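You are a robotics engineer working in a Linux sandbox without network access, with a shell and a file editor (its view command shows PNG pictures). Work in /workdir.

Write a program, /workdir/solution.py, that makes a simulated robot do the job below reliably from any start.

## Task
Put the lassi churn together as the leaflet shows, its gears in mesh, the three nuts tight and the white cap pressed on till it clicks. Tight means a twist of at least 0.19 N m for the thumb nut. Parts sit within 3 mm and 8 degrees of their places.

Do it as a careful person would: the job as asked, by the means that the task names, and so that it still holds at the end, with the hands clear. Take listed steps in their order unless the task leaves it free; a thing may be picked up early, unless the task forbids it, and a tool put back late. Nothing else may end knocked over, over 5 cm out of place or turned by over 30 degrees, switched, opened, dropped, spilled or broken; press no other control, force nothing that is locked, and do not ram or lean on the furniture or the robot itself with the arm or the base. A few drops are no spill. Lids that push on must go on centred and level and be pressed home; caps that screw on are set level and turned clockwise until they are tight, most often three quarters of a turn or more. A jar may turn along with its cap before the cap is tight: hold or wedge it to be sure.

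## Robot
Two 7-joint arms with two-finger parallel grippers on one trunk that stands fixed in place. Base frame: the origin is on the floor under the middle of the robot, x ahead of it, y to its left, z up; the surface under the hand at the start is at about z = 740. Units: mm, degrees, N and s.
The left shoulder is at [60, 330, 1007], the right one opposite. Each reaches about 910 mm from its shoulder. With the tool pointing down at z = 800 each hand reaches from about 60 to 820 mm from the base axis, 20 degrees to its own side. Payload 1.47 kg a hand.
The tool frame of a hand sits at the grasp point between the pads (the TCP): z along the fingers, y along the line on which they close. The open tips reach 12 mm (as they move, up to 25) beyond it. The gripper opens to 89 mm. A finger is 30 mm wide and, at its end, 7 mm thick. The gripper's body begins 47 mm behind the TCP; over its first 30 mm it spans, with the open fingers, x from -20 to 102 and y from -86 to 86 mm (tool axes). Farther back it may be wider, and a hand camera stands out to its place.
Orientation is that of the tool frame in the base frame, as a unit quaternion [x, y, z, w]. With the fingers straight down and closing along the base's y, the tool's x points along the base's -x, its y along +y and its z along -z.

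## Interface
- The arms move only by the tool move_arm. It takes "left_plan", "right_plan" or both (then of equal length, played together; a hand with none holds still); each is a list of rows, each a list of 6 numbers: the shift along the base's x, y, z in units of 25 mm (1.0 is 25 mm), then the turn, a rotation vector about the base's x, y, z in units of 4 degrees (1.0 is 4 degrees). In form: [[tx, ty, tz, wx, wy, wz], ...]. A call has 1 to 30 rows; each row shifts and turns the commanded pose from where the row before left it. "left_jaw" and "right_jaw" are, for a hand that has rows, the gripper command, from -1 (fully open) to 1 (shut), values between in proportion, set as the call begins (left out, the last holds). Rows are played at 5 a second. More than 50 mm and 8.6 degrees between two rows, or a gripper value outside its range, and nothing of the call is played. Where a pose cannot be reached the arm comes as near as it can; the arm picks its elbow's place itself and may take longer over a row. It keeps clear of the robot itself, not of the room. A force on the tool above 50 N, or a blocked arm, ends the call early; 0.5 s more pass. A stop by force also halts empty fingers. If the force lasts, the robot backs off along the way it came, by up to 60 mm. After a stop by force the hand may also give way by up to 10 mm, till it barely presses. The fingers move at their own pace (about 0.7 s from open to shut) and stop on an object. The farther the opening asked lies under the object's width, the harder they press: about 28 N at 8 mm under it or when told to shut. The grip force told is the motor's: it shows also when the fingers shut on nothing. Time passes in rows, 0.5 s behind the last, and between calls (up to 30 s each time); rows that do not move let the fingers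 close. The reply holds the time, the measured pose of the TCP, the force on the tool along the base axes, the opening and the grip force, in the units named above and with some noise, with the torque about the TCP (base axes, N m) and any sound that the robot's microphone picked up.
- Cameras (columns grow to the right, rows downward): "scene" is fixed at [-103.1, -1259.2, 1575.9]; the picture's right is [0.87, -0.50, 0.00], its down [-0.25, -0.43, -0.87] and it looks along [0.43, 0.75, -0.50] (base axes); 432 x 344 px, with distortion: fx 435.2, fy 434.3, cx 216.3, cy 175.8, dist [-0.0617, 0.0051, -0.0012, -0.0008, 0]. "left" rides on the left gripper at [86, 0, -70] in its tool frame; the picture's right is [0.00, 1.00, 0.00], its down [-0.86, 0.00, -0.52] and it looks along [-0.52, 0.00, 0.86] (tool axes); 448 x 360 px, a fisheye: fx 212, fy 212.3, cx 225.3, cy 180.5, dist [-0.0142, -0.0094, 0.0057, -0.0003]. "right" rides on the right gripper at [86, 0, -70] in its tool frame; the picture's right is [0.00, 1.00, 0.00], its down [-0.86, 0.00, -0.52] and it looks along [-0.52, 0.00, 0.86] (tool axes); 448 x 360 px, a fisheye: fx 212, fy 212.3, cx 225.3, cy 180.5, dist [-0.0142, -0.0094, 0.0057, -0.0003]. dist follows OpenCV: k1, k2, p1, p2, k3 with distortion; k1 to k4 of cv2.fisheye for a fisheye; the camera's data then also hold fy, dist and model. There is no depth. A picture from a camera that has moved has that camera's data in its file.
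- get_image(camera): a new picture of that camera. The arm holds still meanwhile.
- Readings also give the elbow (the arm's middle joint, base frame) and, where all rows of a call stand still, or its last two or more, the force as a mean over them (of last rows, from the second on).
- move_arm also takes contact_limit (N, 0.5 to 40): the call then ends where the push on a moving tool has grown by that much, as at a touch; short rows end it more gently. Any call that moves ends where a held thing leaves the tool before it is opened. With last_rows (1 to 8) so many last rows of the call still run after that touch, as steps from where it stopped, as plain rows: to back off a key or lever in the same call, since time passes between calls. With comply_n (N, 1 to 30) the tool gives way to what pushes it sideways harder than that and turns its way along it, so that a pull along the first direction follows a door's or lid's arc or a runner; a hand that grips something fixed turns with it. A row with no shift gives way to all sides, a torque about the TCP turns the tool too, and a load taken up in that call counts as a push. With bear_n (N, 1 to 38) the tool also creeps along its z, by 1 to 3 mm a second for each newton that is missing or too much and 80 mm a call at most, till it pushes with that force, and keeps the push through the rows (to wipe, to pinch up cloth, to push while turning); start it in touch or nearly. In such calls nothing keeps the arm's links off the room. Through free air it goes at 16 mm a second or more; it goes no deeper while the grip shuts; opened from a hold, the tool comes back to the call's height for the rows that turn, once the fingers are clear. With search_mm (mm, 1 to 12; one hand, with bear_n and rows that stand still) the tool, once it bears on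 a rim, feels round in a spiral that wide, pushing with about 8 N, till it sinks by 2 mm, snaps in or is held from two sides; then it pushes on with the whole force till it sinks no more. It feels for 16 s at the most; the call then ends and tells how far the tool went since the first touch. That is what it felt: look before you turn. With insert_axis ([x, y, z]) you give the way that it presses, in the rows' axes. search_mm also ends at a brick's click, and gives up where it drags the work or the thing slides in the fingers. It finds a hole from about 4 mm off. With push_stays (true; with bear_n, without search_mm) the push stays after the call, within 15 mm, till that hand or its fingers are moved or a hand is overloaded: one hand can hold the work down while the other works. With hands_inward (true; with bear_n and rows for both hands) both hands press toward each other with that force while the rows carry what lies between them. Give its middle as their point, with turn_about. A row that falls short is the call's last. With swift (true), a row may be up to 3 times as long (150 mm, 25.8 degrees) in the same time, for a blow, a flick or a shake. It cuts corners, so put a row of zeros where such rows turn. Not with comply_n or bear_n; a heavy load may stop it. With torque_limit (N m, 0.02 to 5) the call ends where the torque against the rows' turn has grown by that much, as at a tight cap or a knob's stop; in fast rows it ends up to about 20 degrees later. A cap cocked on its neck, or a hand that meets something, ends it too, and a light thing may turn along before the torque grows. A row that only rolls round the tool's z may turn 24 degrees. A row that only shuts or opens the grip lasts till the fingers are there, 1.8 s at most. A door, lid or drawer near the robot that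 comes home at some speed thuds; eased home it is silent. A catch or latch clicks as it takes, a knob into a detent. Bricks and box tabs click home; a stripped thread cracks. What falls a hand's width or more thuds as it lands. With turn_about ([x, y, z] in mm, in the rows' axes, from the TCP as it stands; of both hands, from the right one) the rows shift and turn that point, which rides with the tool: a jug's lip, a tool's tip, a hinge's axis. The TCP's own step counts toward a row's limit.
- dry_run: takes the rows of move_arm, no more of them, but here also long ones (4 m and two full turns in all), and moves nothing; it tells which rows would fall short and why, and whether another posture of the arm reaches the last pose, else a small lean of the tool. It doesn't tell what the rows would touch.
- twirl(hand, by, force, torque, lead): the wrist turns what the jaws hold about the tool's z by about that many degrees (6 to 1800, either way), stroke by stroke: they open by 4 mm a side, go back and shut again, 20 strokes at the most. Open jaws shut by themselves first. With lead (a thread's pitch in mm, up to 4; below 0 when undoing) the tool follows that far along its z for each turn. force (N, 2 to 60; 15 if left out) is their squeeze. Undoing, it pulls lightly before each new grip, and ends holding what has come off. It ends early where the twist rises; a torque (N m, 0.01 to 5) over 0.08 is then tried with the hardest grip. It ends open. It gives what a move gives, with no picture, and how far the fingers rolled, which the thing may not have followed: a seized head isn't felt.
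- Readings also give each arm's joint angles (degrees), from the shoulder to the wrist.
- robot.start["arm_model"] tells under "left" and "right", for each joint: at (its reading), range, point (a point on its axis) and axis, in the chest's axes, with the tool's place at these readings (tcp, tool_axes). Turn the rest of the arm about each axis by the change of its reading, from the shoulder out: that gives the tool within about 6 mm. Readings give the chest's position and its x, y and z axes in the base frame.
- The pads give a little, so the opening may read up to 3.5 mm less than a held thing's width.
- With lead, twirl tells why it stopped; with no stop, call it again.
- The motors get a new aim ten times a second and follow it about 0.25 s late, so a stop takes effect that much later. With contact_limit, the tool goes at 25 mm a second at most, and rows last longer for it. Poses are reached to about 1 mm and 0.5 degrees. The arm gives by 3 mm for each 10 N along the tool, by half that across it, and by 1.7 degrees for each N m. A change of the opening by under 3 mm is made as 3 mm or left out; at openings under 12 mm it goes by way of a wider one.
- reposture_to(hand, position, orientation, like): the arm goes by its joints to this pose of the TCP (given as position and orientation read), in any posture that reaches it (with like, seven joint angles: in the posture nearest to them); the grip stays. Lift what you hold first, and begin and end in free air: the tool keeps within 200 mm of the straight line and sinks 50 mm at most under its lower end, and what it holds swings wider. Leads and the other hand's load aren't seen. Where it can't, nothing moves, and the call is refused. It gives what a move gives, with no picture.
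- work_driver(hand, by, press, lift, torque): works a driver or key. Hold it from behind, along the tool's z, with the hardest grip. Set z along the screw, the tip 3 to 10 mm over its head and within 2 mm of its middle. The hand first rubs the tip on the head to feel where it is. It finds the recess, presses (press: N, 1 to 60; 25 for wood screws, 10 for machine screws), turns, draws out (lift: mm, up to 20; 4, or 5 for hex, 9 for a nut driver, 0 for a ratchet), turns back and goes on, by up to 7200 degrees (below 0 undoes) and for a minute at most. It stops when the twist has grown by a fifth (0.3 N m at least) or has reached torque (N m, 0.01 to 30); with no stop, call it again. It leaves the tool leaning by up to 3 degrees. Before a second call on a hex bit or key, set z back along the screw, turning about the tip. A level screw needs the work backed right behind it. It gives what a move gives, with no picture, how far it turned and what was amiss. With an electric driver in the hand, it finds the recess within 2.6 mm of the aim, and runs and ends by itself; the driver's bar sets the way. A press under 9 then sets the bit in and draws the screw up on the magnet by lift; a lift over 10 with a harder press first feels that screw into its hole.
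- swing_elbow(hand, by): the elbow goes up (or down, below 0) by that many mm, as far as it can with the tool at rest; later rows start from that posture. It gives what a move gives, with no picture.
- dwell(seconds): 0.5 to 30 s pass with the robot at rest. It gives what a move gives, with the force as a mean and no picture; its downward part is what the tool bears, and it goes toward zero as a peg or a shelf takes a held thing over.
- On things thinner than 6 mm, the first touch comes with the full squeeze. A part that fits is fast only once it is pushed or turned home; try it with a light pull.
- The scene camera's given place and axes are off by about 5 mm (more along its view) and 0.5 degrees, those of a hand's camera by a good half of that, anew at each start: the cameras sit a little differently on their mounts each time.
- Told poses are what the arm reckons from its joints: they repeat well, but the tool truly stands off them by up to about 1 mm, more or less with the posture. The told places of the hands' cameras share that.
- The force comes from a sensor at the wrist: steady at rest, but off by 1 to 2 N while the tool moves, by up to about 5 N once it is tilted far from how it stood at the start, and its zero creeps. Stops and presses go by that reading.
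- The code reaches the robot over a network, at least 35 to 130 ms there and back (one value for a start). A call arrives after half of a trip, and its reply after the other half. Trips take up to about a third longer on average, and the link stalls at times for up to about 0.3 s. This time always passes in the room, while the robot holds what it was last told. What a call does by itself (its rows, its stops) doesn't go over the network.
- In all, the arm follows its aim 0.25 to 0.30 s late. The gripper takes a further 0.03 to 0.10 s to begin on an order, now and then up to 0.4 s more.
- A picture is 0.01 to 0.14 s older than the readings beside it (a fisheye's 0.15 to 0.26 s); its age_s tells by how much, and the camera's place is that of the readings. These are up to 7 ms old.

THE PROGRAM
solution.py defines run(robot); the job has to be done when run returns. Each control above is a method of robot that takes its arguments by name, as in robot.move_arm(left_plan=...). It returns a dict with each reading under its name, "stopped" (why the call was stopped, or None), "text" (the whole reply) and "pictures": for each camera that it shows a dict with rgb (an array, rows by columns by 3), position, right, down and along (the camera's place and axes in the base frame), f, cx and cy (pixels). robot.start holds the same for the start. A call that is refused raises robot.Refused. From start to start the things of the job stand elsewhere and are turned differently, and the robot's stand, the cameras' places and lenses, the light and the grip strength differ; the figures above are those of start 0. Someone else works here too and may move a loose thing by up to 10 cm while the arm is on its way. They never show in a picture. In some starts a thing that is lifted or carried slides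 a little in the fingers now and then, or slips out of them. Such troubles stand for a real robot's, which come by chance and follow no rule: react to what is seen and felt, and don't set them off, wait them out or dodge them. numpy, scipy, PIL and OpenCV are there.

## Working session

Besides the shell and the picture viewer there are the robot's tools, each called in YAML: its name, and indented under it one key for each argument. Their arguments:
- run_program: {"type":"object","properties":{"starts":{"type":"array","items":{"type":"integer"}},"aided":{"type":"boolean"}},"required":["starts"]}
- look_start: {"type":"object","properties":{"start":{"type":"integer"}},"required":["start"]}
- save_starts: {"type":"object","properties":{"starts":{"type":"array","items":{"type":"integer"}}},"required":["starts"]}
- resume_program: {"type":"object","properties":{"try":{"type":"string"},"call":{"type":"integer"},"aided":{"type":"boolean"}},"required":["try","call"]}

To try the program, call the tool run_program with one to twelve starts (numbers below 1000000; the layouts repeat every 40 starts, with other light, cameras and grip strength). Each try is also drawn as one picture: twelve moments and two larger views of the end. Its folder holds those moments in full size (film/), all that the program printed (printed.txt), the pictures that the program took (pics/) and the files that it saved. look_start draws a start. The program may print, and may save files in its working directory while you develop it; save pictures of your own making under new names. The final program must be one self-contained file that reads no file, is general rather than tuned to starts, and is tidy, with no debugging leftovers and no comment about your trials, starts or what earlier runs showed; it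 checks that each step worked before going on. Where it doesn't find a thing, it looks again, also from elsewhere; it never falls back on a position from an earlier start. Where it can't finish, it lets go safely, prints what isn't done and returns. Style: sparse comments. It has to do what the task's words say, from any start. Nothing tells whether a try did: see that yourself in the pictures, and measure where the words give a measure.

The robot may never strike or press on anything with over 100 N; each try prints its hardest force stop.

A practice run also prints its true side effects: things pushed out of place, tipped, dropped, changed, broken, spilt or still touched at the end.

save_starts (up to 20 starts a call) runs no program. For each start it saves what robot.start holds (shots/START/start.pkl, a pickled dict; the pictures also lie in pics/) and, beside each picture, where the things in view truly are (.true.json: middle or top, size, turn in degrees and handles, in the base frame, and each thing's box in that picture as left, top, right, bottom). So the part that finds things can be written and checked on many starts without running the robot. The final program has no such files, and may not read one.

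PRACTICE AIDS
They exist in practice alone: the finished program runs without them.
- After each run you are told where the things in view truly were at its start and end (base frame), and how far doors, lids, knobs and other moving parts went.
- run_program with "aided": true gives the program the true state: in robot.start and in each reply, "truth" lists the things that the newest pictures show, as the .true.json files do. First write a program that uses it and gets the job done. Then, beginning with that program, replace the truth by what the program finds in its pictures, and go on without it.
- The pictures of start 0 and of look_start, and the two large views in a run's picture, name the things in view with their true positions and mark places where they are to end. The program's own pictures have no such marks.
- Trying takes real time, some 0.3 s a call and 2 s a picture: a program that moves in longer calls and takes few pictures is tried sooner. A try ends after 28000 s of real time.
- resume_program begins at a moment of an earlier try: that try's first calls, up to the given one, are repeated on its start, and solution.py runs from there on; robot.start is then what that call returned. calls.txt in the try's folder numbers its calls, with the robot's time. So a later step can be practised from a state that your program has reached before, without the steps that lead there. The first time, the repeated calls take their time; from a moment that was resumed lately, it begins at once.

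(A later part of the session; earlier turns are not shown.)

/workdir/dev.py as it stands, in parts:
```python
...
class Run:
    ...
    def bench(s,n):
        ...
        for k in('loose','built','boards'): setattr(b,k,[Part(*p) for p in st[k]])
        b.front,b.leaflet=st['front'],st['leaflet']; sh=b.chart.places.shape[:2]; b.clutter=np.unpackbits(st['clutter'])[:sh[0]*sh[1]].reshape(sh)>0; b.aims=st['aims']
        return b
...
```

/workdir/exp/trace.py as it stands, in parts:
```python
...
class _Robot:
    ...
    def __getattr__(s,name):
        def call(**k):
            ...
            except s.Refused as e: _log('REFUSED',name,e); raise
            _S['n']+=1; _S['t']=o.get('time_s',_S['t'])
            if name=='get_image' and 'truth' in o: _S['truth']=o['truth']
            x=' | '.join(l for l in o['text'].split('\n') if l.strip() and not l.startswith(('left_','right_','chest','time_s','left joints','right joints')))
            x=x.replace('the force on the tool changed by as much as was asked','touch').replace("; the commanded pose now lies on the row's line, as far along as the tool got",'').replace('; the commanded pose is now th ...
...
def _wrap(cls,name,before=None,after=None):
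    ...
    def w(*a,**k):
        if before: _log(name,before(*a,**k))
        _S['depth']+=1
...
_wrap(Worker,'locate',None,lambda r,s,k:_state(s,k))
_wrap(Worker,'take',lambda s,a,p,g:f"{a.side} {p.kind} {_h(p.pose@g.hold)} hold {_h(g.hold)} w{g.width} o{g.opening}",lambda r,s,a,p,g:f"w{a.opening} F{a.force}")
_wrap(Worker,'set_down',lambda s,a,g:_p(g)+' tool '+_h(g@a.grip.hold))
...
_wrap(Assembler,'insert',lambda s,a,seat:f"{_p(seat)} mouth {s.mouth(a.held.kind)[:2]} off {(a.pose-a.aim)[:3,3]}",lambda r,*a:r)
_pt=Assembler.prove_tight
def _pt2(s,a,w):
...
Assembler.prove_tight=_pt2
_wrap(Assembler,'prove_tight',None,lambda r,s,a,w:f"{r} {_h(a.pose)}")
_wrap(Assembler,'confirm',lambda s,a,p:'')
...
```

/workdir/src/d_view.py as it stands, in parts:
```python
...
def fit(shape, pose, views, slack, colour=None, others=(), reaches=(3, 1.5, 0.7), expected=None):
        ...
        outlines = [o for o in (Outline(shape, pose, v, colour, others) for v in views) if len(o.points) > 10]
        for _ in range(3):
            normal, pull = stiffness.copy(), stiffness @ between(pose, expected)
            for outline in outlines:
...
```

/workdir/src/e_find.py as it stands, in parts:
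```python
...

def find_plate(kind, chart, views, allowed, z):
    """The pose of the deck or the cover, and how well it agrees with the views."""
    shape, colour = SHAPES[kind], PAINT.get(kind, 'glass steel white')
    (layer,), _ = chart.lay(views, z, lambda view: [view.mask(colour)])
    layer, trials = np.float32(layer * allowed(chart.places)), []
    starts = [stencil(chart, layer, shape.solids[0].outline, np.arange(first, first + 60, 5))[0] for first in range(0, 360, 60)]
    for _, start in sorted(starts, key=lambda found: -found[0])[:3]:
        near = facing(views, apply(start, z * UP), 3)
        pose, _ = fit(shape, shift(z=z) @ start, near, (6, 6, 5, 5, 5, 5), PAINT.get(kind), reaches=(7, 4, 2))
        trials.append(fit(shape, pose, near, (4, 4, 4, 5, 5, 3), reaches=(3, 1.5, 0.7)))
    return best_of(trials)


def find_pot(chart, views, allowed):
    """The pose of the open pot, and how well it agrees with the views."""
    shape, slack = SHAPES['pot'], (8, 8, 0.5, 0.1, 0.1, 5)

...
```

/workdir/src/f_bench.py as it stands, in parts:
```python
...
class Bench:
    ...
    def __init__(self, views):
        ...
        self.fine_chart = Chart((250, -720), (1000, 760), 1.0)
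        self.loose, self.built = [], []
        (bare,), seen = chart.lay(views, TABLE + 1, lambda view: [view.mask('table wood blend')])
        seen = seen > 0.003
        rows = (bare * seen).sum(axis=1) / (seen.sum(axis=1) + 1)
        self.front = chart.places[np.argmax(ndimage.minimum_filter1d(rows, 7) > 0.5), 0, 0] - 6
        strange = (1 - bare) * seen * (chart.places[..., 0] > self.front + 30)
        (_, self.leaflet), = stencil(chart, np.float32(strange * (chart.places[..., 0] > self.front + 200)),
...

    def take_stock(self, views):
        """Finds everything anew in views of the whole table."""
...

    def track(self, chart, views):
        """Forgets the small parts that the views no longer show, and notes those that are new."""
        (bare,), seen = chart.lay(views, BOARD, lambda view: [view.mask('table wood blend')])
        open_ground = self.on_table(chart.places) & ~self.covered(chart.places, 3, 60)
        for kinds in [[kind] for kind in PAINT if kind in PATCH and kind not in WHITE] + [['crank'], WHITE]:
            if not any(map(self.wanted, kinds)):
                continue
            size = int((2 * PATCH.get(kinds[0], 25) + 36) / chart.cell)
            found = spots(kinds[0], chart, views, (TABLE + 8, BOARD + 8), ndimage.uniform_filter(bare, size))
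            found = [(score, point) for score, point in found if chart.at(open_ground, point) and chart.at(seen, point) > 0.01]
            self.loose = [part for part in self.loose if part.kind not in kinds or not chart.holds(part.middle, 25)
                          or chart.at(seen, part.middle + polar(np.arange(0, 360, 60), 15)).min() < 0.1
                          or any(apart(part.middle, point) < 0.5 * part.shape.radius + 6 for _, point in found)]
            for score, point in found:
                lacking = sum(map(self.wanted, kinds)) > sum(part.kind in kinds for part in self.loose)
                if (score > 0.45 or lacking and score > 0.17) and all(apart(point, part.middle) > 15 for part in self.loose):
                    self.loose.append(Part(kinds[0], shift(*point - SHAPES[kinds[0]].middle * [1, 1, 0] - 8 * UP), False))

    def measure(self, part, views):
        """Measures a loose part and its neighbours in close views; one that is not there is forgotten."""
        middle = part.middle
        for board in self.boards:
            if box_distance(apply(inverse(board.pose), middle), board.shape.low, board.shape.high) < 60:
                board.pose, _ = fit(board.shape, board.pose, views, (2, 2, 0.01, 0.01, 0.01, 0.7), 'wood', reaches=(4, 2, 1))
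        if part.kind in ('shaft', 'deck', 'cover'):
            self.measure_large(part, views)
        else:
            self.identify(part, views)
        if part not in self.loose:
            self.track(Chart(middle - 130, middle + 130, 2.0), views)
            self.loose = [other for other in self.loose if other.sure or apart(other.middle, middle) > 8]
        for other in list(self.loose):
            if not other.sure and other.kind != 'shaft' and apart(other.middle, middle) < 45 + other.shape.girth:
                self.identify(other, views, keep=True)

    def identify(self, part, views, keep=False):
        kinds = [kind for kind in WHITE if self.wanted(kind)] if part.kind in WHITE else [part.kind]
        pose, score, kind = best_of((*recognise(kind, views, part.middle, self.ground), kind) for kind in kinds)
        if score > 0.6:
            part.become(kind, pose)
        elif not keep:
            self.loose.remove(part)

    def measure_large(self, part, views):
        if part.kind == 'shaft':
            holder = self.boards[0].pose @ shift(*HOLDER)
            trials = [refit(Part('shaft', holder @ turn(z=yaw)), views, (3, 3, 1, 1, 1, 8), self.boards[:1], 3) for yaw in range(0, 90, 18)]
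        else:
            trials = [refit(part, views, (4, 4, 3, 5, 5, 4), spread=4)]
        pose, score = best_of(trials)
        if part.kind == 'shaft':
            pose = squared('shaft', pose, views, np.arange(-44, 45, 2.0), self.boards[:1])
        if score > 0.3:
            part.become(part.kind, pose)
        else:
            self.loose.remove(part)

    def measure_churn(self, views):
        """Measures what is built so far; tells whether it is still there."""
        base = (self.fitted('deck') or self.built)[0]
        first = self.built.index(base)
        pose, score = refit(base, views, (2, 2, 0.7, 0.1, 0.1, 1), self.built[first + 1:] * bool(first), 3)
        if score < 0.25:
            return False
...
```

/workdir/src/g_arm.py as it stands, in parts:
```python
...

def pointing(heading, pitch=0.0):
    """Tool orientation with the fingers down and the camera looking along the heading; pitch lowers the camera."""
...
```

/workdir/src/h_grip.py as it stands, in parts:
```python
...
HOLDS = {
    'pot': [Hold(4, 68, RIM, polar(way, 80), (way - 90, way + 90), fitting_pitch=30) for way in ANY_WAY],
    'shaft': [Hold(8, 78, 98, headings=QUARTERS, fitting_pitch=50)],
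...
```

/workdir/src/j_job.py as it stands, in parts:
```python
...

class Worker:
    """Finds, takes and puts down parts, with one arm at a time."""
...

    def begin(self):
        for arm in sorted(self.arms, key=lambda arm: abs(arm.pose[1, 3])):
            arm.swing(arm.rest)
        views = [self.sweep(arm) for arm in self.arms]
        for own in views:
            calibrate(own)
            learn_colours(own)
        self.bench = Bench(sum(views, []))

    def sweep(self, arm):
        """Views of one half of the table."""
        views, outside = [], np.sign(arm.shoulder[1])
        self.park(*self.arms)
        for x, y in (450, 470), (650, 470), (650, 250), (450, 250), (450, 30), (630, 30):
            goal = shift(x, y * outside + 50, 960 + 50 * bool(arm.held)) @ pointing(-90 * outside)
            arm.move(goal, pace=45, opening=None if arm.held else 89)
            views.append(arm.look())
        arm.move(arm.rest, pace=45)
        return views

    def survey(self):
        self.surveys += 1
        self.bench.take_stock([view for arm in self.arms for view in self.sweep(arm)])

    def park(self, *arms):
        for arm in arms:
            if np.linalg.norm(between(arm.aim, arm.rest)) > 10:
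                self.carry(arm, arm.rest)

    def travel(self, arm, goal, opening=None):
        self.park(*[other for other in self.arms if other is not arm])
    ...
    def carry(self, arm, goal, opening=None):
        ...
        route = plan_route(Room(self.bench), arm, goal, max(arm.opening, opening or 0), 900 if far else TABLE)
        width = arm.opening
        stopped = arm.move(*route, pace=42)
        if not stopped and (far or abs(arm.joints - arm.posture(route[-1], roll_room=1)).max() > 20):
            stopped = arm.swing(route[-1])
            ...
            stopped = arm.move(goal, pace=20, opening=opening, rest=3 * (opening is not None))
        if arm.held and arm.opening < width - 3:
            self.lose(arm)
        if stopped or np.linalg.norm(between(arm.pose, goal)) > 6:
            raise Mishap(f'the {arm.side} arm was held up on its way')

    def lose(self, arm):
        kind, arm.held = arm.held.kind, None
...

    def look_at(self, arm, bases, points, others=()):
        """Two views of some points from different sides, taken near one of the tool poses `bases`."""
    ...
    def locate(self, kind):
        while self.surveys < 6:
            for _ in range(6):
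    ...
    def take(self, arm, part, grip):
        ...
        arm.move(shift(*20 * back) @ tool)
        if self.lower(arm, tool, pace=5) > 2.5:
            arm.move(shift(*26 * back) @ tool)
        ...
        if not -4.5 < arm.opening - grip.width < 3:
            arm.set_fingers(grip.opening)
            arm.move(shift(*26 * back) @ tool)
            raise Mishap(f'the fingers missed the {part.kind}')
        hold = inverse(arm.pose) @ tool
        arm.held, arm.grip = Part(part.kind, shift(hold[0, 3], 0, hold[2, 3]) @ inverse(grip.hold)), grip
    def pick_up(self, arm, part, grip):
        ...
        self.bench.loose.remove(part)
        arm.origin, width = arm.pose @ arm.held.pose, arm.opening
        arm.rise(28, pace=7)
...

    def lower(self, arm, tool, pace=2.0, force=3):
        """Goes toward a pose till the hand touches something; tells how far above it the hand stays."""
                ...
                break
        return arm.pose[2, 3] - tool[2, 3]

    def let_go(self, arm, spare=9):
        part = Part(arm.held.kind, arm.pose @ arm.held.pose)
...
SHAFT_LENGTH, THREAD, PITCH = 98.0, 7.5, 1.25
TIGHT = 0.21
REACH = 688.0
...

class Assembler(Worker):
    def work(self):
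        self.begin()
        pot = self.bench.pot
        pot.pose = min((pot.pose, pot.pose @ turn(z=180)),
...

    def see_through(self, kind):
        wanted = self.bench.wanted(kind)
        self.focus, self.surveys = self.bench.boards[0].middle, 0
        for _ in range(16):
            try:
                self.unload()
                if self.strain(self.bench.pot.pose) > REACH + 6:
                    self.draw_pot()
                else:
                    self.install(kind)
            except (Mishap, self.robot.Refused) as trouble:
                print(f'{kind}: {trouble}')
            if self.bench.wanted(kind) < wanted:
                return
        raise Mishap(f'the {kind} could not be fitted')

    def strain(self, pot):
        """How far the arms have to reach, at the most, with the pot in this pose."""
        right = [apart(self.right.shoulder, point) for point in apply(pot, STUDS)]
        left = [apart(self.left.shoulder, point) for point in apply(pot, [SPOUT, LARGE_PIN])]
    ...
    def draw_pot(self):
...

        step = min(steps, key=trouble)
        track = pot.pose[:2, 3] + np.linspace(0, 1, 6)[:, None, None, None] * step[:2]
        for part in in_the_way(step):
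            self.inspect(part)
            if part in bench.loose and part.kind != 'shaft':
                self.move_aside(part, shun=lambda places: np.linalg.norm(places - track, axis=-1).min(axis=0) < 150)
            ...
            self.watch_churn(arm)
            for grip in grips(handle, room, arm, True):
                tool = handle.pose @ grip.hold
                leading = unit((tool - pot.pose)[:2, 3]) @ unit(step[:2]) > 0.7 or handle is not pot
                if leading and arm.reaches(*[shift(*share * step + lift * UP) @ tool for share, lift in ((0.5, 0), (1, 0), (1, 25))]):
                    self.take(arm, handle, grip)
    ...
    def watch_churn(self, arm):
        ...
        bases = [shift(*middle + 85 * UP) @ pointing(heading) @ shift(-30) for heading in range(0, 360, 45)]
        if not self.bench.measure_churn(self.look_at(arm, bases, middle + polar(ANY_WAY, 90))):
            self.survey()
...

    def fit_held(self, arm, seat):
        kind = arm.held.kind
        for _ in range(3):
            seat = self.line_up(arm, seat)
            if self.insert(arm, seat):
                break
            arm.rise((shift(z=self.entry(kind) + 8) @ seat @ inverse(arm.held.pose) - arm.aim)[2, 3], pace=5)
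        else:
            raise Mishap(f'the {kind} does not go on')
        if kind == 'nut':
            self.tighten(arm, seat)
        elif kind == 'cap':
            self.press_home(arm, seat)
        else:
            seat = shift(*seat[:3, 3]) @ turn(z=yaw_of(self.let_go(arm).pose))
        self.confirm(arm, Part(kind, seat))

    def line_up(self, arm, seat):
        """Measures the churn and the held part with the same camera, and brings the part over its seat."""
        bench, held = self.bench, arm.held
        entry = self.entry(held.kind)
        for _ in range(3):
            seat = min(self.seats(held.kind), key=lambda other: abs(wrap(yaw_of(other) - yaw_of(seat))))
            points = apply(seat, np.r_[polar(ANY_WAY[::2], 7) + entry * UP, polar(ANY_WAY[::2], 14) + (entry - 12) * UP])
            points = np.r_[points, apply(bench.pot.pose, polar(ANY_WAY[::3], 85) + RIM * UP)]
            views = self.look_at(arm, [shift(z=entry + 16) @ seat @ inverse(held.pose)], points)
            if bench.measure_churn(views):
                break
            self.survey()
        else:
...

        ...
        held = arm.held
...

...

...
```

View /workdir/v/a.jpg

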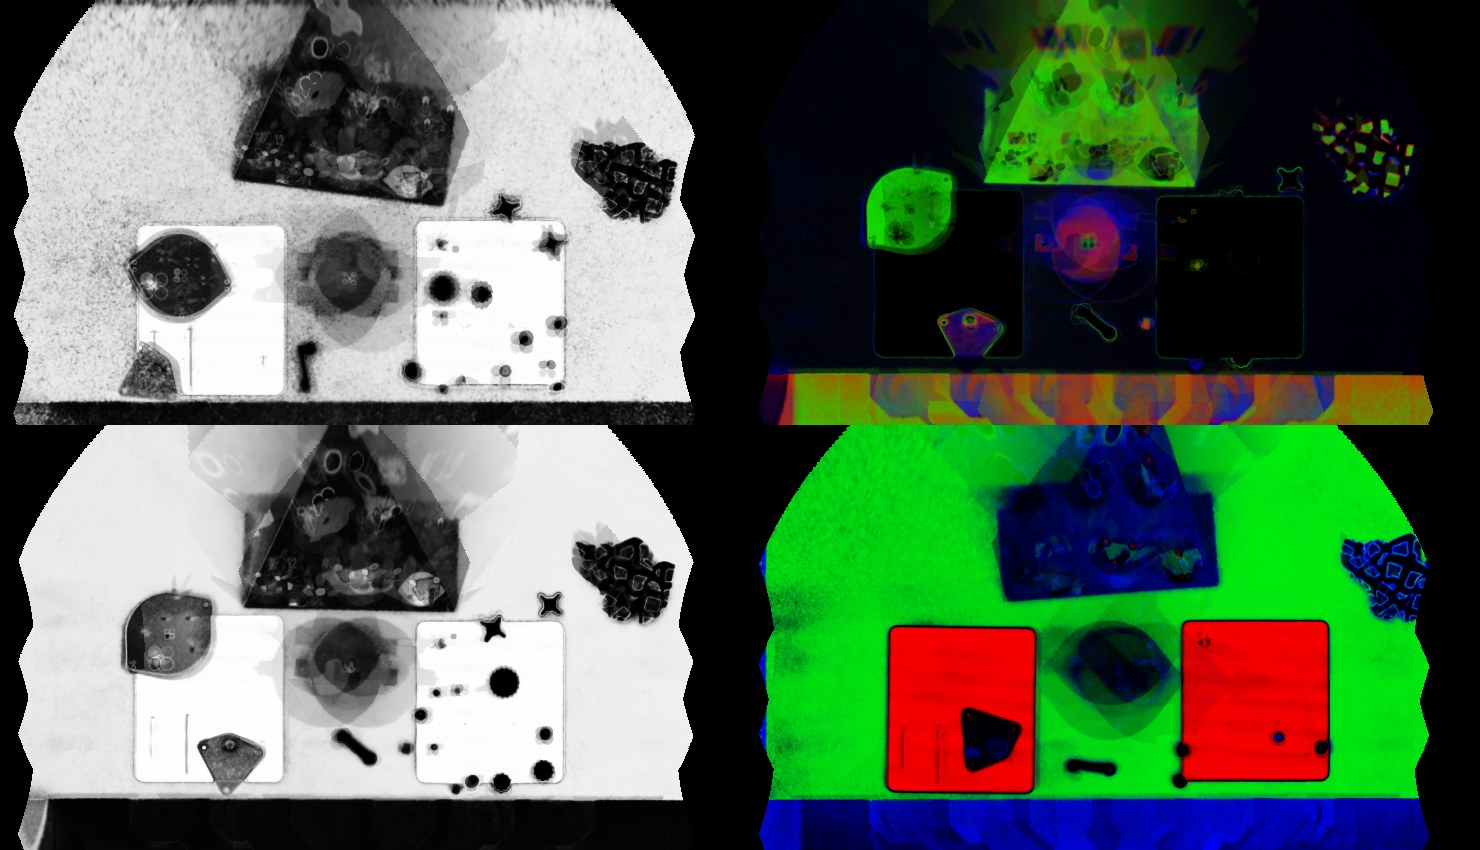

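```bash
cd /workdir && python3 - <<'E'
from ed import sub
sub('e_',"""    shape, colour = SHAPES[kind], PAINT.get(kind, 'glass steel white')
    (layer,), _ = chart.lay(views, z, lambda view: [view.mask(colour)])
""","""    shape = SHAPES[kind]
    (layer,), _ = chart.lay(views, z, lambda view: [view.mask(PAINT[kind]) if kind == 'deck' else 1 - view.mask('table wood cream')])
""")
sub('f_',('        self.loose, self.built = [], []','        (bare,), seen'),"""        self.loose, self.built = [], []
        self.dismissed = []  # places where a patch of colour turned out not to be the part
""",
('        strange = (1 - bare) * seen','    def take_stock'),"""        strange = np.float32((1 - bare) * seen * (chart.places[..., 0] > self.front + 30))
        (_, self.leaflet), = stencil(chart, strange, block(140, 430, 0, 0, (70, 0)).outline, np.arange(-20, 21, 2.0), border=10)
        self.clutter = np.zeros(bare.shape, bool)
        self.take_stock(views)
        strange = ndimage.binary_closing(strange > 0.55, np.ones((5, 5))) & ~self.covered(chart.places, 45, 60)
        strange &= (self.leaflet_distance(chart.places) > 30) & (self.ground(np.dstack([chart.places, bare]), 5) == TABLE)
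        lumps = ndimage.binary_dilation(ndimage.binary_opening(strange, np.ones((31, 31))), iterations=40, mask=strange)
        self.clutter = ndimage.binary_dilation(lumps, iterations=7)
        self.loose = [part for part in self.loose if self.on_table(part.middle)]
        self.track(chart, views)

""",
('    def track(','    def measure('),'''    def track(self, chart, views):
        """Forgets the small parts that the views no longer show, and notes those that are new."""
        (bare,), seen = chart.lay(views, BOARD, lambda view: [view.mask('table wood blend')])
        open_ground = self.on_table(chart.places) & ~self.covered(chart.places, 3, 60)
        for kinds in [[kind] for kind in PAINT if kind in PATCH and kind not in WHITE] + [['crank'], WHITE]:
            if not any(map(self.wanted, kinds)):
                continue
            size = int((2 * PATCH.get(kinds[0], 25) + 36) / chart.cell)
            found = spots(kinds[0], chart, views, (TABLE + 8, BOARD + 8), ndimage.uniform_filter(bare, size))
            found = [spot for spot in found if chart.at(open_ground, spot[1])] + self.strays(kinds[0], views)
            found = sorted([spot for spot in found if chart.at(seen, spot[1]) > 0.01], key=lambda spot: -spot[0])
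            self.loose = [part for part in self.loose if part.kind not in kinds or not chart.holds(part.middle, 25)
                          or chart.at(seen, part.middle + polar(np.arange(0, 360, 60), 15)).min() < 0.1
                          or any(apart(part.middle, point) < 0.5 * part.shape.radius + 6 for _, point in found)]
            for score, point in found:
                lacking = sum(map(self.wanted, kinds)) > sum(part.kind in kinds for part in self.loose)
                known = [part.middle for part in self.loose if part.shape.radius < 60] + self.dismissed
                if (score > 0.42 or lacking and score > 0.17) and all(apart(point, other) > 15 for other in known):
                    self.suspect(kinds[0], point - 8 * UP)

    def strays(self, kind, views):
        """Patches of a part that has fallen onto the deck or the cover."""
        found = []
        for plate in self.fitted('deck') + [part for part in self.loose if part.kind in ('deck', 'cover')]:
            chart = Chart(plate.middle - 110, plate.middle + 110, 2.0)
            heights = plate.pose[2, 3] + np.array([8, 26] if plate in self.built else [8])
            if kind not in WHITE:
                found += [(score, point) for score, point in spots(kind, chart, views, heights, np.ones(chart.places.shape[:2]))
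                          if apart(point, plate.middle) < 95 and all(apart(point, part.middle) > 15 for part in self.fitted(kind))]
        return [(0.4 * min(score, 1), point) for score, point in found]

    def suspect(self, kind, place):
        self.loose.append(Part(kind, shift(*place - SHAPES[kind].middle * [1, 1, 0]), False))

    def dismiss(self, part):
        self.loose.remove(part)
        self.dismissed.append(part.middle)

''',
"""            self.track(Chart(middle - 130, middle + 130, 2.0), views)
            self.loose = [other for other in self.loose if other.sure or apart(other.middle, middle) > 8]
""","""            self.track(Chart(middle - 150, middle + 150, 2.0), views)
""",
"""        elif not keep:
            self.loose.remove(part)""","""        elif not keep:
            self.dismiss(part)""",
('    def measure_large','    def measure_churn'),'''    def measure_large(self, part, views):
        if part.kind == 'shaft':
            holder = self.boards[0].pose @ shift(*HOLDER)
            pose, score = best_of(refit(Part('shaft', holder @ turn(z=yaw)), views, (3, 3, 0.3, 1, 1, 8), self.boards[:1], 3)
                                  for yaw in range(0, 90, 30))
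            pose = squared('shaft', pose, views, np.arange(-44, 45, 2.0), self.boards[:1])
        else:
            pose, score = refit(part, views, (4, 4, 3, 5, 5, 4), spread=4)
            if score < 0.33:
                chart = Chart(part.middle - 200, part.middle + 200, 2.0)
                pose, score = best_of([(pose, score)] + [find_plate(part.kind, chart, views, self.on_table, z)
                                                         for z in (BOARD + 6, part.pose[2, 3], part.pose[2, 3] + 25)])
        if score > 0.28:
            part.become(part.kind, pose)
        else:
            self.dismiss(part)

''',
"""        pose, score = refit(base, views, (2, 2, 0.7, 0.1, 0.1, 1), self.built[first + 1:] * bool(first), 3)
""","""        slack, others = (2, 2, 0.7, 0.1, 0.1, 2), self.built[first + 1:] * bool(first)
        pose, score = refit(base, views, slack, others, 3)
        pose, score = best_of([(pose, score + 0.01)] + [fit(base.shape, pose @ turn(z=yaw), views, slack, None, others, (2.5, 1, 0.5))
                                                        for yaw in (-12, -8, -4, 4, 8, 12) if shaken or score < 0.4])
""",
"    def measure_churn(self, views):","    def measure_churn(self, views, shaken=False):")
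sub('g_','''def pointing(''','''class Slip(Mishap):
    """The part has left the fingers."""


def pointing(''')
sub('h_',"fitting_pitch=30) for way in ANY_WAY],","fitting_pitch=30) for way in ANY_WAY if abs(wrap(way, 180)) > 25],")
sub('j_',('    def begin(','    def park('),'''    def begin(self):
        for arm in sorted(self.arms, key=lambda arm: abs(arm.pose[1, 3])):
            arm.swing(arm.rest)
        views = []
        for arm in self.arms:
            for goal in lookouts(arm, 0):
                arm.move(goal, pace=45, opening=89)
                views.append(arm.look())
            arm.move(arm.rest, pace=45)
            own = [view for view in views if view.camera is arm.camera]
            calibrate(own)
            learn_colours(own)
        self.bench = Bench(views)

    def survey(self):
        """Looks the table over again, from other places each time."""
        self.surveys += 1
        views, room = [], Room(self.bench)
        for arm in [arm for arm in self.arms if not arm.held]:
            for base in lookouts(arm, self.surveys):
                tools = [shift(z=rise) @ base for rise in (-50, -25, 0, 25)]
                tools = [tool for tool in tools if room.hand_gap(tool, 89, 16) > 50 and arm.reaches(tool)]
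                if tools:
                    self.travel(arm, tools[0], None if arm.opening > 87 else 89)
                    views.append(arm.look())
        if self.surveys % 2:
            self.bench.dismissed.clear()
        self.bench.take_stock(views)

''',
'''class Worker:''','''def lookouts(arm, turn_number):
    """Tool poses for views of the arm's half of the table."""
    outside, aside = np.sign(arm.shoulder[1]), polar(135 * turn_number, 60 * bool(turn_number))
    places = (450, 470), (650, 470), (650, 250), (450, 250), (450, 30), (630, 30)
    return [shift(*aside + [x, y * outside + 50, 960]) @ pointing((45 * (turn_number % 3) - 90) * outside) for x, y in places]


class Worker:''',
('        width = arm.opening\n        stopped = arm.move(*route','        if not stopped and (far'),"""        stopped = arm.move(*route, pace=42)
""",
"""        if arm.held and arm.opening < width - 3:
            self.lose(arm)
        if stopped or""","""        self.check_hold(arm)
        if stopped or""",
('    def lose(','    def look_at'),'''    def check_hold(self, arm):
        if arm.held and arm.opening < max(arm.grip.width - 6, arm.grip.width / 2):
            part, arm.held = Part(arm.held.kind, arm.pose @ arm.held.pose), None
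            self.miss(part)
            raise Slip(f'the {part.kind} slipped out of the fingers')

    def miss(self, part):
        """Notes where to look first for a part that has got away."""
        self.focus = np.r_[part.middle[:2], self.bench.ground(part.middle)]
        self.bench.dismissed.clear()
        self.bench.suspect(part.kind, self.focus)

''',
"""            arm.set_fingers(grip.opening)
            arm.move(shift(*26 * back) @ tool)
            raise Mishap(f'the fingers missed the {part.kind}')
""","""            if arm.opening < 2 and part in self.bench.loose:
                self.bench.dismiss(part)
            arm.set_fingers(grip.opening)
            arm.move(shift(*26 * back) @ tool)
            raise Mishap(f'the fingers missed the {part.kind}')
""",
"        if self.lower(arm, tool, pace=5) > 2.5:","        if self.lower(arm, tool, pace=4) > 2.5:",
('        arm.origin, width = arm.pose @ arm.held.pose','    def lower('),"""        arm.origin = arm.pose @ arm.held.pose
        view = arm.look().moved(np.eye(4), arm.opening)
        pose, arm.clarity = refit(arm.held, [view], (1.5, 1.5, 0.1, 0.1, 0.1, 2 if part.kind in PERIOD else 0.1), spread=1)
        if arm.clarity > 0.2 and apart(pose @ grip.hold[:, 3], arm.held.pose @ grip.hold[:, 3]) < 2.5:
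            arm.held.pose = pose
        arm.rise(28, pace=7)
        self.check_hold(arm)

""",
"""                break
        return arm.pose[2, 3] - tool[2, 3]
""","""                break
        self.check_hold(arm)
        return arm.pose[2, 3] - tool[2, 3]
""",
('    def see_through','    def strain'),'''    def see_through(self, kind):
        bench, wanted = self.bench, self.bench.wanted(kind)
        self.focus, self.surveys = bench.boards[0].middle, 0
        bench.dismissed.clear()
        for _ in range(16):
            try:
                self.unload()
                if self.strain(bench.pot.pose) > self.accepted_strain:
                    self.draw_pot()
                self.install(kind)
            except (Mishap, self.robot.Refused) as trouble:
                print(f'{kind}: {trouble}')
            if bench.wanted(kind) < wanted:
                return
            if self.surveys >= MOST_SURVEYS:
                break
        raise Mishap(f'the {kind} could not be fitted')

''',
"        while self.surveys < 6:","        while self.surveys < MOST_SURVEYS:",
"def lookouts(","MOST_SURVEYS = 6\n\n\ndef lookouts(",
"""class Assembler(Worker):
""","""class Assembler(Worker):
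    accepted_strain = REACH + 12

""",
"""        step = min(steps, key=trouble)
""","""        step = min(steps, key=trouble)
        self.accepted_strain = max(self.accepted_strain, self.strain(shift(*step) @ pot.pose) + 12) + 3
        if self.strain(pot.pose) < self.accepted_strain:
            return
""",
"""            for grip in grips(handle, room, arm, True):
                tool = handle.pose @ grip.hold
                leading = unit((tool - pot.pose)[:2, 3]) @ unit(step[:2]) > 0.7 or handle is not pot
                if leading and arm.reaches(""","""            for grip in sorted(itertools.islice(grips(handle, room, arm, True), 150), key=lambda grip: -lead(handle.pose @ grip.hold)):
                tool = handle.pose @ grip.hold
                if arm.reaches(""",
"""        step = min(steps, key=trouble)
""","""        def lead(tool):
            return unit((tool - pot.pose)[:2, 3]) @ unit(step[:2]) - tool[2, 2]

        step = min(steps, key=trouble)
""",
"self.look_at(arm, bases, middle + polar(ANY_WAY, 90))):","self.look_at(arm, bases, middle + polar(ANY_WAY, 90)), True):",
('    def fit_held','    def line_up'),'''    def fit_held(self, arm, seat):
        kind = arm.held.kind
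        try:
            for _ in range(3):
                seat = self.line_up(arm, seat)
                if self.insert(arm, seat):
                    break
                arm.rise((shift(z=self.entry(kind) + 8) @ seat @ inverse(arm.held.pose) - arm.aim)[2, 3], pace=5)
                self.check_hold(arm)
            else:
                raise Mishap(f'the {kind} does not go on')
        except Slip:
            # What is lost right over its seat may well have dropped onto it.
            if kind in ('nut', 'cap') or apart(self.focus, Part(kind, seat).middle) > 8:
                raise
            self.bench.loose.pop()
            arm.rise(24, pace=8)
            arm.set_fingers(45)
        else:
            if kind == 'nut':
                self.tighten(arm)
            elif kind == 'cap':
                self.press_home(arm, seat)
            else:
                seat = shift(*seat[:3, 3]) @ turn(z=yaw_of(self.let_go(arm).pose))
        self.confirm(arm, Part(kind, seat))

''',
"    def tighten(self, arm, seat):","    def tighten(self, arm):",
"""            if bench.measure_churn(views):
                break
            self.survey()
        else:
            raise Mishap('the churn is not to be seen')
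""","""            if bench.measure_churn(views):
                break
        else:
            self.unload()
            self.survey()
            raise Mishap('the churn has been moved')
""",
"""        for _ in range(3):
            seat = min(self.seats(held.kind)""","""        for lift in 16, 36:
            seat = min(self.seats(held.kind)""",
"[shift(z=entry + 16) @ seat","[shift(z=entry + lift) @ seat",
('    def measure_held','    def mouth'),'''    def measure_held(self, arm, views):
        """Finds how far the held part has slid down or swung between the pads."""
        held = arm.held
        in_hand = [view.moved(np.eye(4), view.opening) for view in views[-1:]]
        pivot, down = shift(z=tip_reach(arm.opening) - 5), -arm.aim[2, :3]
        swings = (0, -6, 6) if held.shape.radius > 45 else (0,)
        slack = 0.15 + 3 * abs(down[0]), 0.5, 3, 0.1, 2 if len(swings) > 1 else 0.1, 2 if held.kind in PERIOD else 0.1
        colour = None if held.kind in (*WHITE, 'deck') else held.colour
        trials = []
        for slide, swing in itertools.product((0, 1.5, 3, 4.5, 6, 8), swings):
            start = shift(*slide * down) @ pivot @ turn(y=swing) @ inverse(pivot) @ held.pose
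            pose, score = fit(held.shape, start, in_hand, slack, colour, reaches=(2, 1, 0.5))
            trials.append((pose, score - 0.03 * bool(slide or swing)))
        pose, score = best_of(trials)
        if score < 0.55 * arm.clarity or abs(between(held.pose, pose)[4]) > 8:
            raise Mishap(f'the {held.kind} has slid in the fingers')
        held.pose = pose

''',
"""            arm.move(shift(*(seat - arm.aim @ arm.held.pose)[:2, 3]) @ arm.aim, pace=1, contact_limit=3)
            if kind != 'deck':
                return lower_to(0, pace=4) < 7
        left = lower_to(rest)
""","""            arm.move(shift(*(seat - arm.aim @ arm.held.pose)[:2, 3]) @ arm.aim, pace=1, contact_limit=3)
            if kind != 'deck':
                return lower_to(0, pace=4) < entry - 18
        left = lower_to(rest)
        if left > 2.5:
            self.measure_held(arm, [arm.look()])
            left = lower_to(rest)
""",
('    def prove_tight','    def press_home'),'''    def prove_tight(self, arm, width, torque):
        arm.set_fingers(width + 12)
        arm.roll(arm.roll_room()[0])
        arm.set_fingers(0)
        if not arm.roll(90, spin=4, torque_limit=torque):
            return False
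        # A stop by torque lets the wrist spring back, so the pads slip forward once more.
        arm.roll(120, spin=12)
        return True

''',
"""                if resisted and self.prove_tight(arm, width):
                    return
""","""                if resisted and any(self.prove_tight(arm, width, TIGHT + spare) for spare in (0.03, 0.005)):
                    return
""",
"TIGHT = 0.21","TIGHT = 0.19",
('        for force in 28, 38:','    def confirm'),"""        for force in 28, 38, 38:
            if not done:
                arm.set_fingers(0)
                top = shift(*cap.pose[:2, 3], seat[2, 3] + cap.shape.high[2] - 1 + tip_reach(0)) @ pointing(heading_of(arm.aim))
                arm.move(shift(z=10) @ top)
                self.lower(arm, top)
                arm.play(np.zeros((10, 6)), bear_n=force)
                done = clicked()
                arm.rise(20, pace=8, opening=40, rest=3)
        if not done:
            raise Mishap('the cap does not click')

""",
"""            bench.measure_churn(views)
            part.pose = bench.pot.pose @ on_pot
""","""            bench.measure_churn(views, True)
            part.pose = bench.pot.pose @ on_pot
        self.miss(part)
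""")
sub('exp/trace.py',("_pt=Assembler.prove_tight","_wrap(Assembler,'prove_tight'"),"",
"lambda r,s,a,w:f\"{r} {_h(a.pose)}\")","lambda r,s,a,w,t:f\"{r} {t:.3f} {_h(a.pose)}\")\n_wrap(Assembler,'measure_held',lambda s,a,v:_S.update(hp=a.held.pose) or '',lambda r,s,a,v:f\"d{between(_S['hp'],a.held.pose)}\"+_err(a.held.kind,v[-1].hand@a.held.pose)+_fit(a.held.kind,v[-1].hand@a.held.pose,v[-1:]))\n_wrap(None,'find_plate',None,lambda r,k,c,v,*a:f\"{k} {_p(r[0])} s{r[1]:.2f}\")",
"        if before: _log(name,before(*a,**k))","        if before and (x:=before(*a,**k)): _log(name,x)",
"""f"w{a.opening} F{a.force}")""","""f"w{a.opening} F{a.force} grip {_S['o'][a.side+'_grip_force']}")""",
"            _S['n']+=1;","            _S['o']=o if 'time_s' in o and name!='get_image' else _S.get('o'); _S['n']+=1;",
"'left joints','right joints')","'left joints','right joints','stops so far')")
E
./build.sh exp/trace.py exp/watch.py
cat > t_bench.py <<'E'
from dev import *
k=int(sys.argv[1]); ims=[]
L=[(d,0) for d in sorted(glob.glob('runs/020_start*'))+['runs/019_start75']]+[('runs/020_start32',410)]
for d,n in L[k::2]:
    R=Run(d); V=survey(R,n); t0=time.time(); B=Bench(V); c=[p.kind for p in B.loose]
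    print(d[-2:],f'{time.time()-t0:.0f}s',B.leaflet[:2,3],{x:c.count(x) for x in set(STEPS) if c.count(x)!=STEPS.count(x)})
    ims.append(cv2.resize(mosaic(V,750,B),None,fx=.62,fy=.62,interpolation=cv2.INTER_AREA))
pickle.dump(ims,open(f'/tmp/ims{k}.pkl','wb'))
E
bash both.sh t_bench.py
```

```text
42 22s [708.  88.] {'sleeve': 2, 'cover': 0, 'cap': 0}
45 21s [808.  24.] {'sleeve': 2, 'cap': 0}
49 20s [848. -16.] {'sleeve': 2, 'cap': 0}
58 20s [820. 162.] {'sleeve': 2, 'cap': 0}
32 22s [764.  18.] {'sleeve': 2, 'cover': 0, 'cap': 0}
44 21s [860.  92.] {'sleeve': 2, 'cap': 0}
47 19s [730.  60.] {'sleeve': 2, 'cap': 0}
53 20s [712.  84.] {'sleeve': 2, 'cap': 0}
75 21s [798.  14.] {'sleeve': 2, 'cap': 0}Traceback (most recent call last):
  File "/workdir/t_bench.py", line 5, in <module>
    R=Run(d); V=survey(R,n); t0=time.time(); B=Bench(V); c=[p.kind for p in B.loose]
                                               ~~~~~^^^
  File "/workdir/src/f_bench.py", line 18, in __init__
    self.take_stock(views)
    ~~~~~~~~~~~~~~~^^^^^^^
  File "/workdir/src/f_bench.py", line 38, in take_stock
    raise Mishap('the pot is not to be seen')
dev.Mishap: the pot is not to be seen
Traceback (most recent call last):
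  File "<string>", line 3, in <module>
    a=sum((pickle.load(open(f'/tmp/ims{i}.pkl','rb')) for i in (0,1)),[]); grid(a[:48],1400//a[0].shape[1])
  File "<string>", line 3, in <genexpr>
    a=sum((pickle.load(open(f'/tmp/ims{i}.pkl','rb')) for i in (0,1)),[]); grid(a[:48],1400//a[0].shape[1])
                       ~~~~^^^^^^^^^^^^^^^^^^^^^^^^^
FileNotFoundError: [Errno 2] No such file or directory: '/tmp/ims1.pkl'
```

View /workdir/v/a.jpg

```text
The path /workdir/v/a.jpg does not exist. Please provide a valid path.
```

```bash
cd /workdir && python3 - <<'E'
from ed import sub
sub('e_',('def find_plate','def find_pot'),'''def find_plate(kind, chart, views, allowed, z):
    """The pose of the deck or the cover, and how well it agrees with the views."""
    def looks(view):
        return [view.mask(PAINT[kind])] if kind == 'deck' else [view.mask('glass steel white'), view.mask('glass steel white blend')]

    shape, trials = SHAPES[kind], []
    for layer in np.float32(chart.lay(views, z, looks)[0] * allowed(chart.places)):
        starts = [stencil(chart, layer, shape.solids[0].outline, np.arange(first, first + 60, 5))[0] for first in range(0, 360, 60)]
        for _, start in sorted(starts, key=lambda found: -found[0])[:3]:
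            near = facing(views, apply(start, z * UP), 3)
            pose, _ = fit(shape, shift(z=z) @ start, near, (6, 6, 5, 5, 5, 5), PAINT.get(kind), reaches=(7, 4, 2))
            trials.append(fit(shape, pose, near, (4, 4, 4, 5, 5, 3), reaches=(3, 1.5, 0.7)))
    return best_of(trials)


''')
sub('./t_bench.py',"B=Bench(V);","B=R.bench(n) if n else Bench(V); n and B.take_stock(V);")
E
bash both.sh t_bench.py
```

```text
42 23s [708.  88.] {'sleeve': 2, 'cap': 0}
45 24s [808.  24.] {'sleeve': 2, 'cap': 0}
49 25s [848. -16.] {'sleeve': 2, 'cap': 0}
58 24s [820. 162.] {'sleeve': 2, 'cap': 0}
32 24s [764.  18.] {'sleeve': 2, 'cap': 0}
44 24s [860.  92.] {'sleeve': 2, 'cap': 0}
47 24s [730.  60.] {'sleeve': 2, 'cap': 0}
53 23s [712.  84.] {'sleeve': 2, 'cap': 0}
75 23s [798.  14.] {'sleeve': 2, 'cap': 0}Traceback (most recent call last):
  File "/workdir/t_bench.py", line 5, in <module>
    R=Run(d); V=survey(R,n); t0=time.time(); B=R.bench(n) if n else Bench(V); n and B.take_stock(V); c=[p.kind for p in B.loose]
                                                                                    ~~~~~~~~~~~~^^^
  File "/workdir/src/f_bench.py", line 51, in take_stock
    self.track(self.chart, views)
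    ~~~~~~~~~~^^^^^^^^^^^^^^^^^^^
  File "/workdir/src/f_bench.py", line 69, in track
    known = [part.middle for part in self.loose if part.shape.radius < 60] + self.dismissed
                                                                             ^^^^^^^^^^^^^^
AttributeError: 'Bench' object has no attribute 'dismissed'. Did you mean: 'dismiss'?
Traceback (most recent call last):
  File "<string>", line 3, in <module>
    a=sum((pickle.load(open(f'/tmp/ims{i}.pkl','rb')) for i in (0,1)),[]); grid(a[:48],1400//a[0].shape[1])
  File "<string>", line 3, in <genexpr>
    a=sum((pickle.load(open(f'/tmp/ims{i}.pkl','rb')) for i in (0,1)),[]); grid(a[:48],1400//a[0].shape[1])
                       ~~~~^^^^^^^^^^^^^^^^^^^^^^^^^
FileNotFoundError: [Errno 2] No such file or directory: '/tmp/ims1.pkl'
```

View /workdir/v/a.jpg

```text
The path /workdir/v/a.jpg does not exist. Please provide a valid path.
```

```bash
cd /workdir && sed -i "s/b.aims=st\['aims'\]/b.aims=st['aims']; b.dismissed=[]/" dev.py && sed -i "s/^for d,n in L\[k::2\]:/for d,n in [L[i] for i in (1,3,4,5,6,9)][k::2]:/" t_bench.py && bash both.sh t_bench.py
```

```text
45 24s [808.  24.] {'cap': 0, 'sleeve': 2}
49 24s [848. -16.] {'cap': 0, 'sleeve': 2}
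32 9s [764.  16.] {'spacer': 0, 'middle gear': 0, 'cap': 0, 'star': 0, 'deck': 0, 'large gear': 0, 'small gear': 0, 'shaft': 0}
42 24s [708.  88.] {'cap': 0, 'sleeve': 2}
47 24s [730.  60.] {'cap': 0, 'sleeve': 2}
53 24s [712.  84.] {'cap': 0, 'sleeve': 2}
```

View /workdir/v/a.jpg

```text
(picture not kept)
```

```bash
cd /workdir && python3 - <<'E'
from ed import sub
sub('f_',"strange = ndimage.binary_closing(strange > 0.55, np.ones((5, 5)))","strange = ndimage.binary_closing((strange > 0.55) | ~seen, np.ones((5, 5)))")
sub('g_',"""        self.grip = self.origin = None  # how and where it was taken
""","""        self.grip = self.origin = None  # how and where it was taken
        self.clarity = 0.0  # how well it showed in the fingers then
""")
E
./build.sh exp/trace.py exp/watch.py
cat > t1.py <<'E'
from dev import *
import types
for d in '20:45','20:42':
  R=Run(d)
  for n,kind,pose,vs,held in R.fits:
    if held:
        v=R[vs]; a=types.SimpleNamespace(held=Part(kind,v[0].held.pose if n==238 else pose),opening=v[0].opening,aim=v[1].hand,clarity=.4); p0=a.held.pose
        Assembler.measure_held(None,a,v); d0=between(p0,a.held.pose)
        a.held.pose=p1=shift(z=-4)@pose; Assembler.measure_held(None,a,v); print(d,n,kind,d0[[0,1,2,4]],'| from 4 up:',between(p1,a.held.pose)[[0,2,4]])
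E
python3 t1.py
```

```text
20:45 92 shaft [-0.02 -0.03  1.06 -0.43] | from 4 up: [-0.04  5.27 -0.29]
20:45 146 star [-0.09 -0.16  0.49  0.02] | from 4 up: [-0.08  4.48  0.02]
20:45 186 sleeve [-0.01 -0.05  0.    0.01] | from 4 up: [0.   3.97 0.01]
20:45 238 star [-0.08 -0.54  4.4   0.01] | from 4 up: [-0.1   4.55  0.02]
20:45 265 star [-0.11  0.28  0.58  0.03] | from 4 up: [-0.1   4.54  0.02]
20:42 66 shaft [-0.01 -0.02  1.02  0.58] | from 4 up: [0.   5.15 0.67]
20:42 97 star [-0.64  0.16  0.61  0.01] | from 4 up: [-0.58  4.54  0.01]
20:42 130 sleeve [-0.01 -0.05  0.04  0.02] | from 4 up: [-0.02  3.81  0.02]
20:42 163 star [-0.11 -0.27  0.04  0.01] | from 4 up: [-0.1   4.01  0.01]
20:42 198 deck [-0.13  0.08  0.1   0.09] | from 4 up: [-0.14  4.06  0.13]
20:42 235 small gear [-0.05 -0.04 -0.04  0.01] | from 4 up: [-0.04  3.95  0.01]
20:42 266 middle gear [-0.06  0.08  0.22  0.03] | from 4 up: [-0.05  4.18  0.04]
20:42 298 large gear [-0.13 -0.08  0.67  0.01] | from 4 up: [-0.06  4.13  0.02]
20:42 328 spacer [-0.03 -0.03  0.56 -0.  ] | from 4 up: [-0.02  4.39 -0.  ]
20:42 376 spacer [-0.03 -0.02  0.17 -0.  ] | from 4 up: [-0.02  4.09 -0.  ]
20:42 427 spacer [-0.04  0.02  0.23 -0.  ] | from 4 up: [-0.03  4.12 -0.  ]
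20:42 459 cover [-0.03 -0.04  0.05 -0.13] | from 4 up: [-0.06  3.73  0.25]
20:42 492 nut [-0.04  0.07  0.19  0.01] | from 4 up: [-0.02  4.17  0.01]
20:42 567 nut [-0.05  0.02 -0.05  0.01] | from 4 up: [-0.04  3.93  0.01]
20:42 663 nut [-0.05 -0.    0.06  0.01] | from 4 up: [-0.04  4.03  0.01]
20:42 741 crank [-0.35  0.14  0.66  0.35] | from 4 up: [-0.34  4.48  0.15]
20:42 773 cap [-0.01 -0.04  0.02  0.  ] | from 4 up: [-0.01  3.89  0.  ]
```

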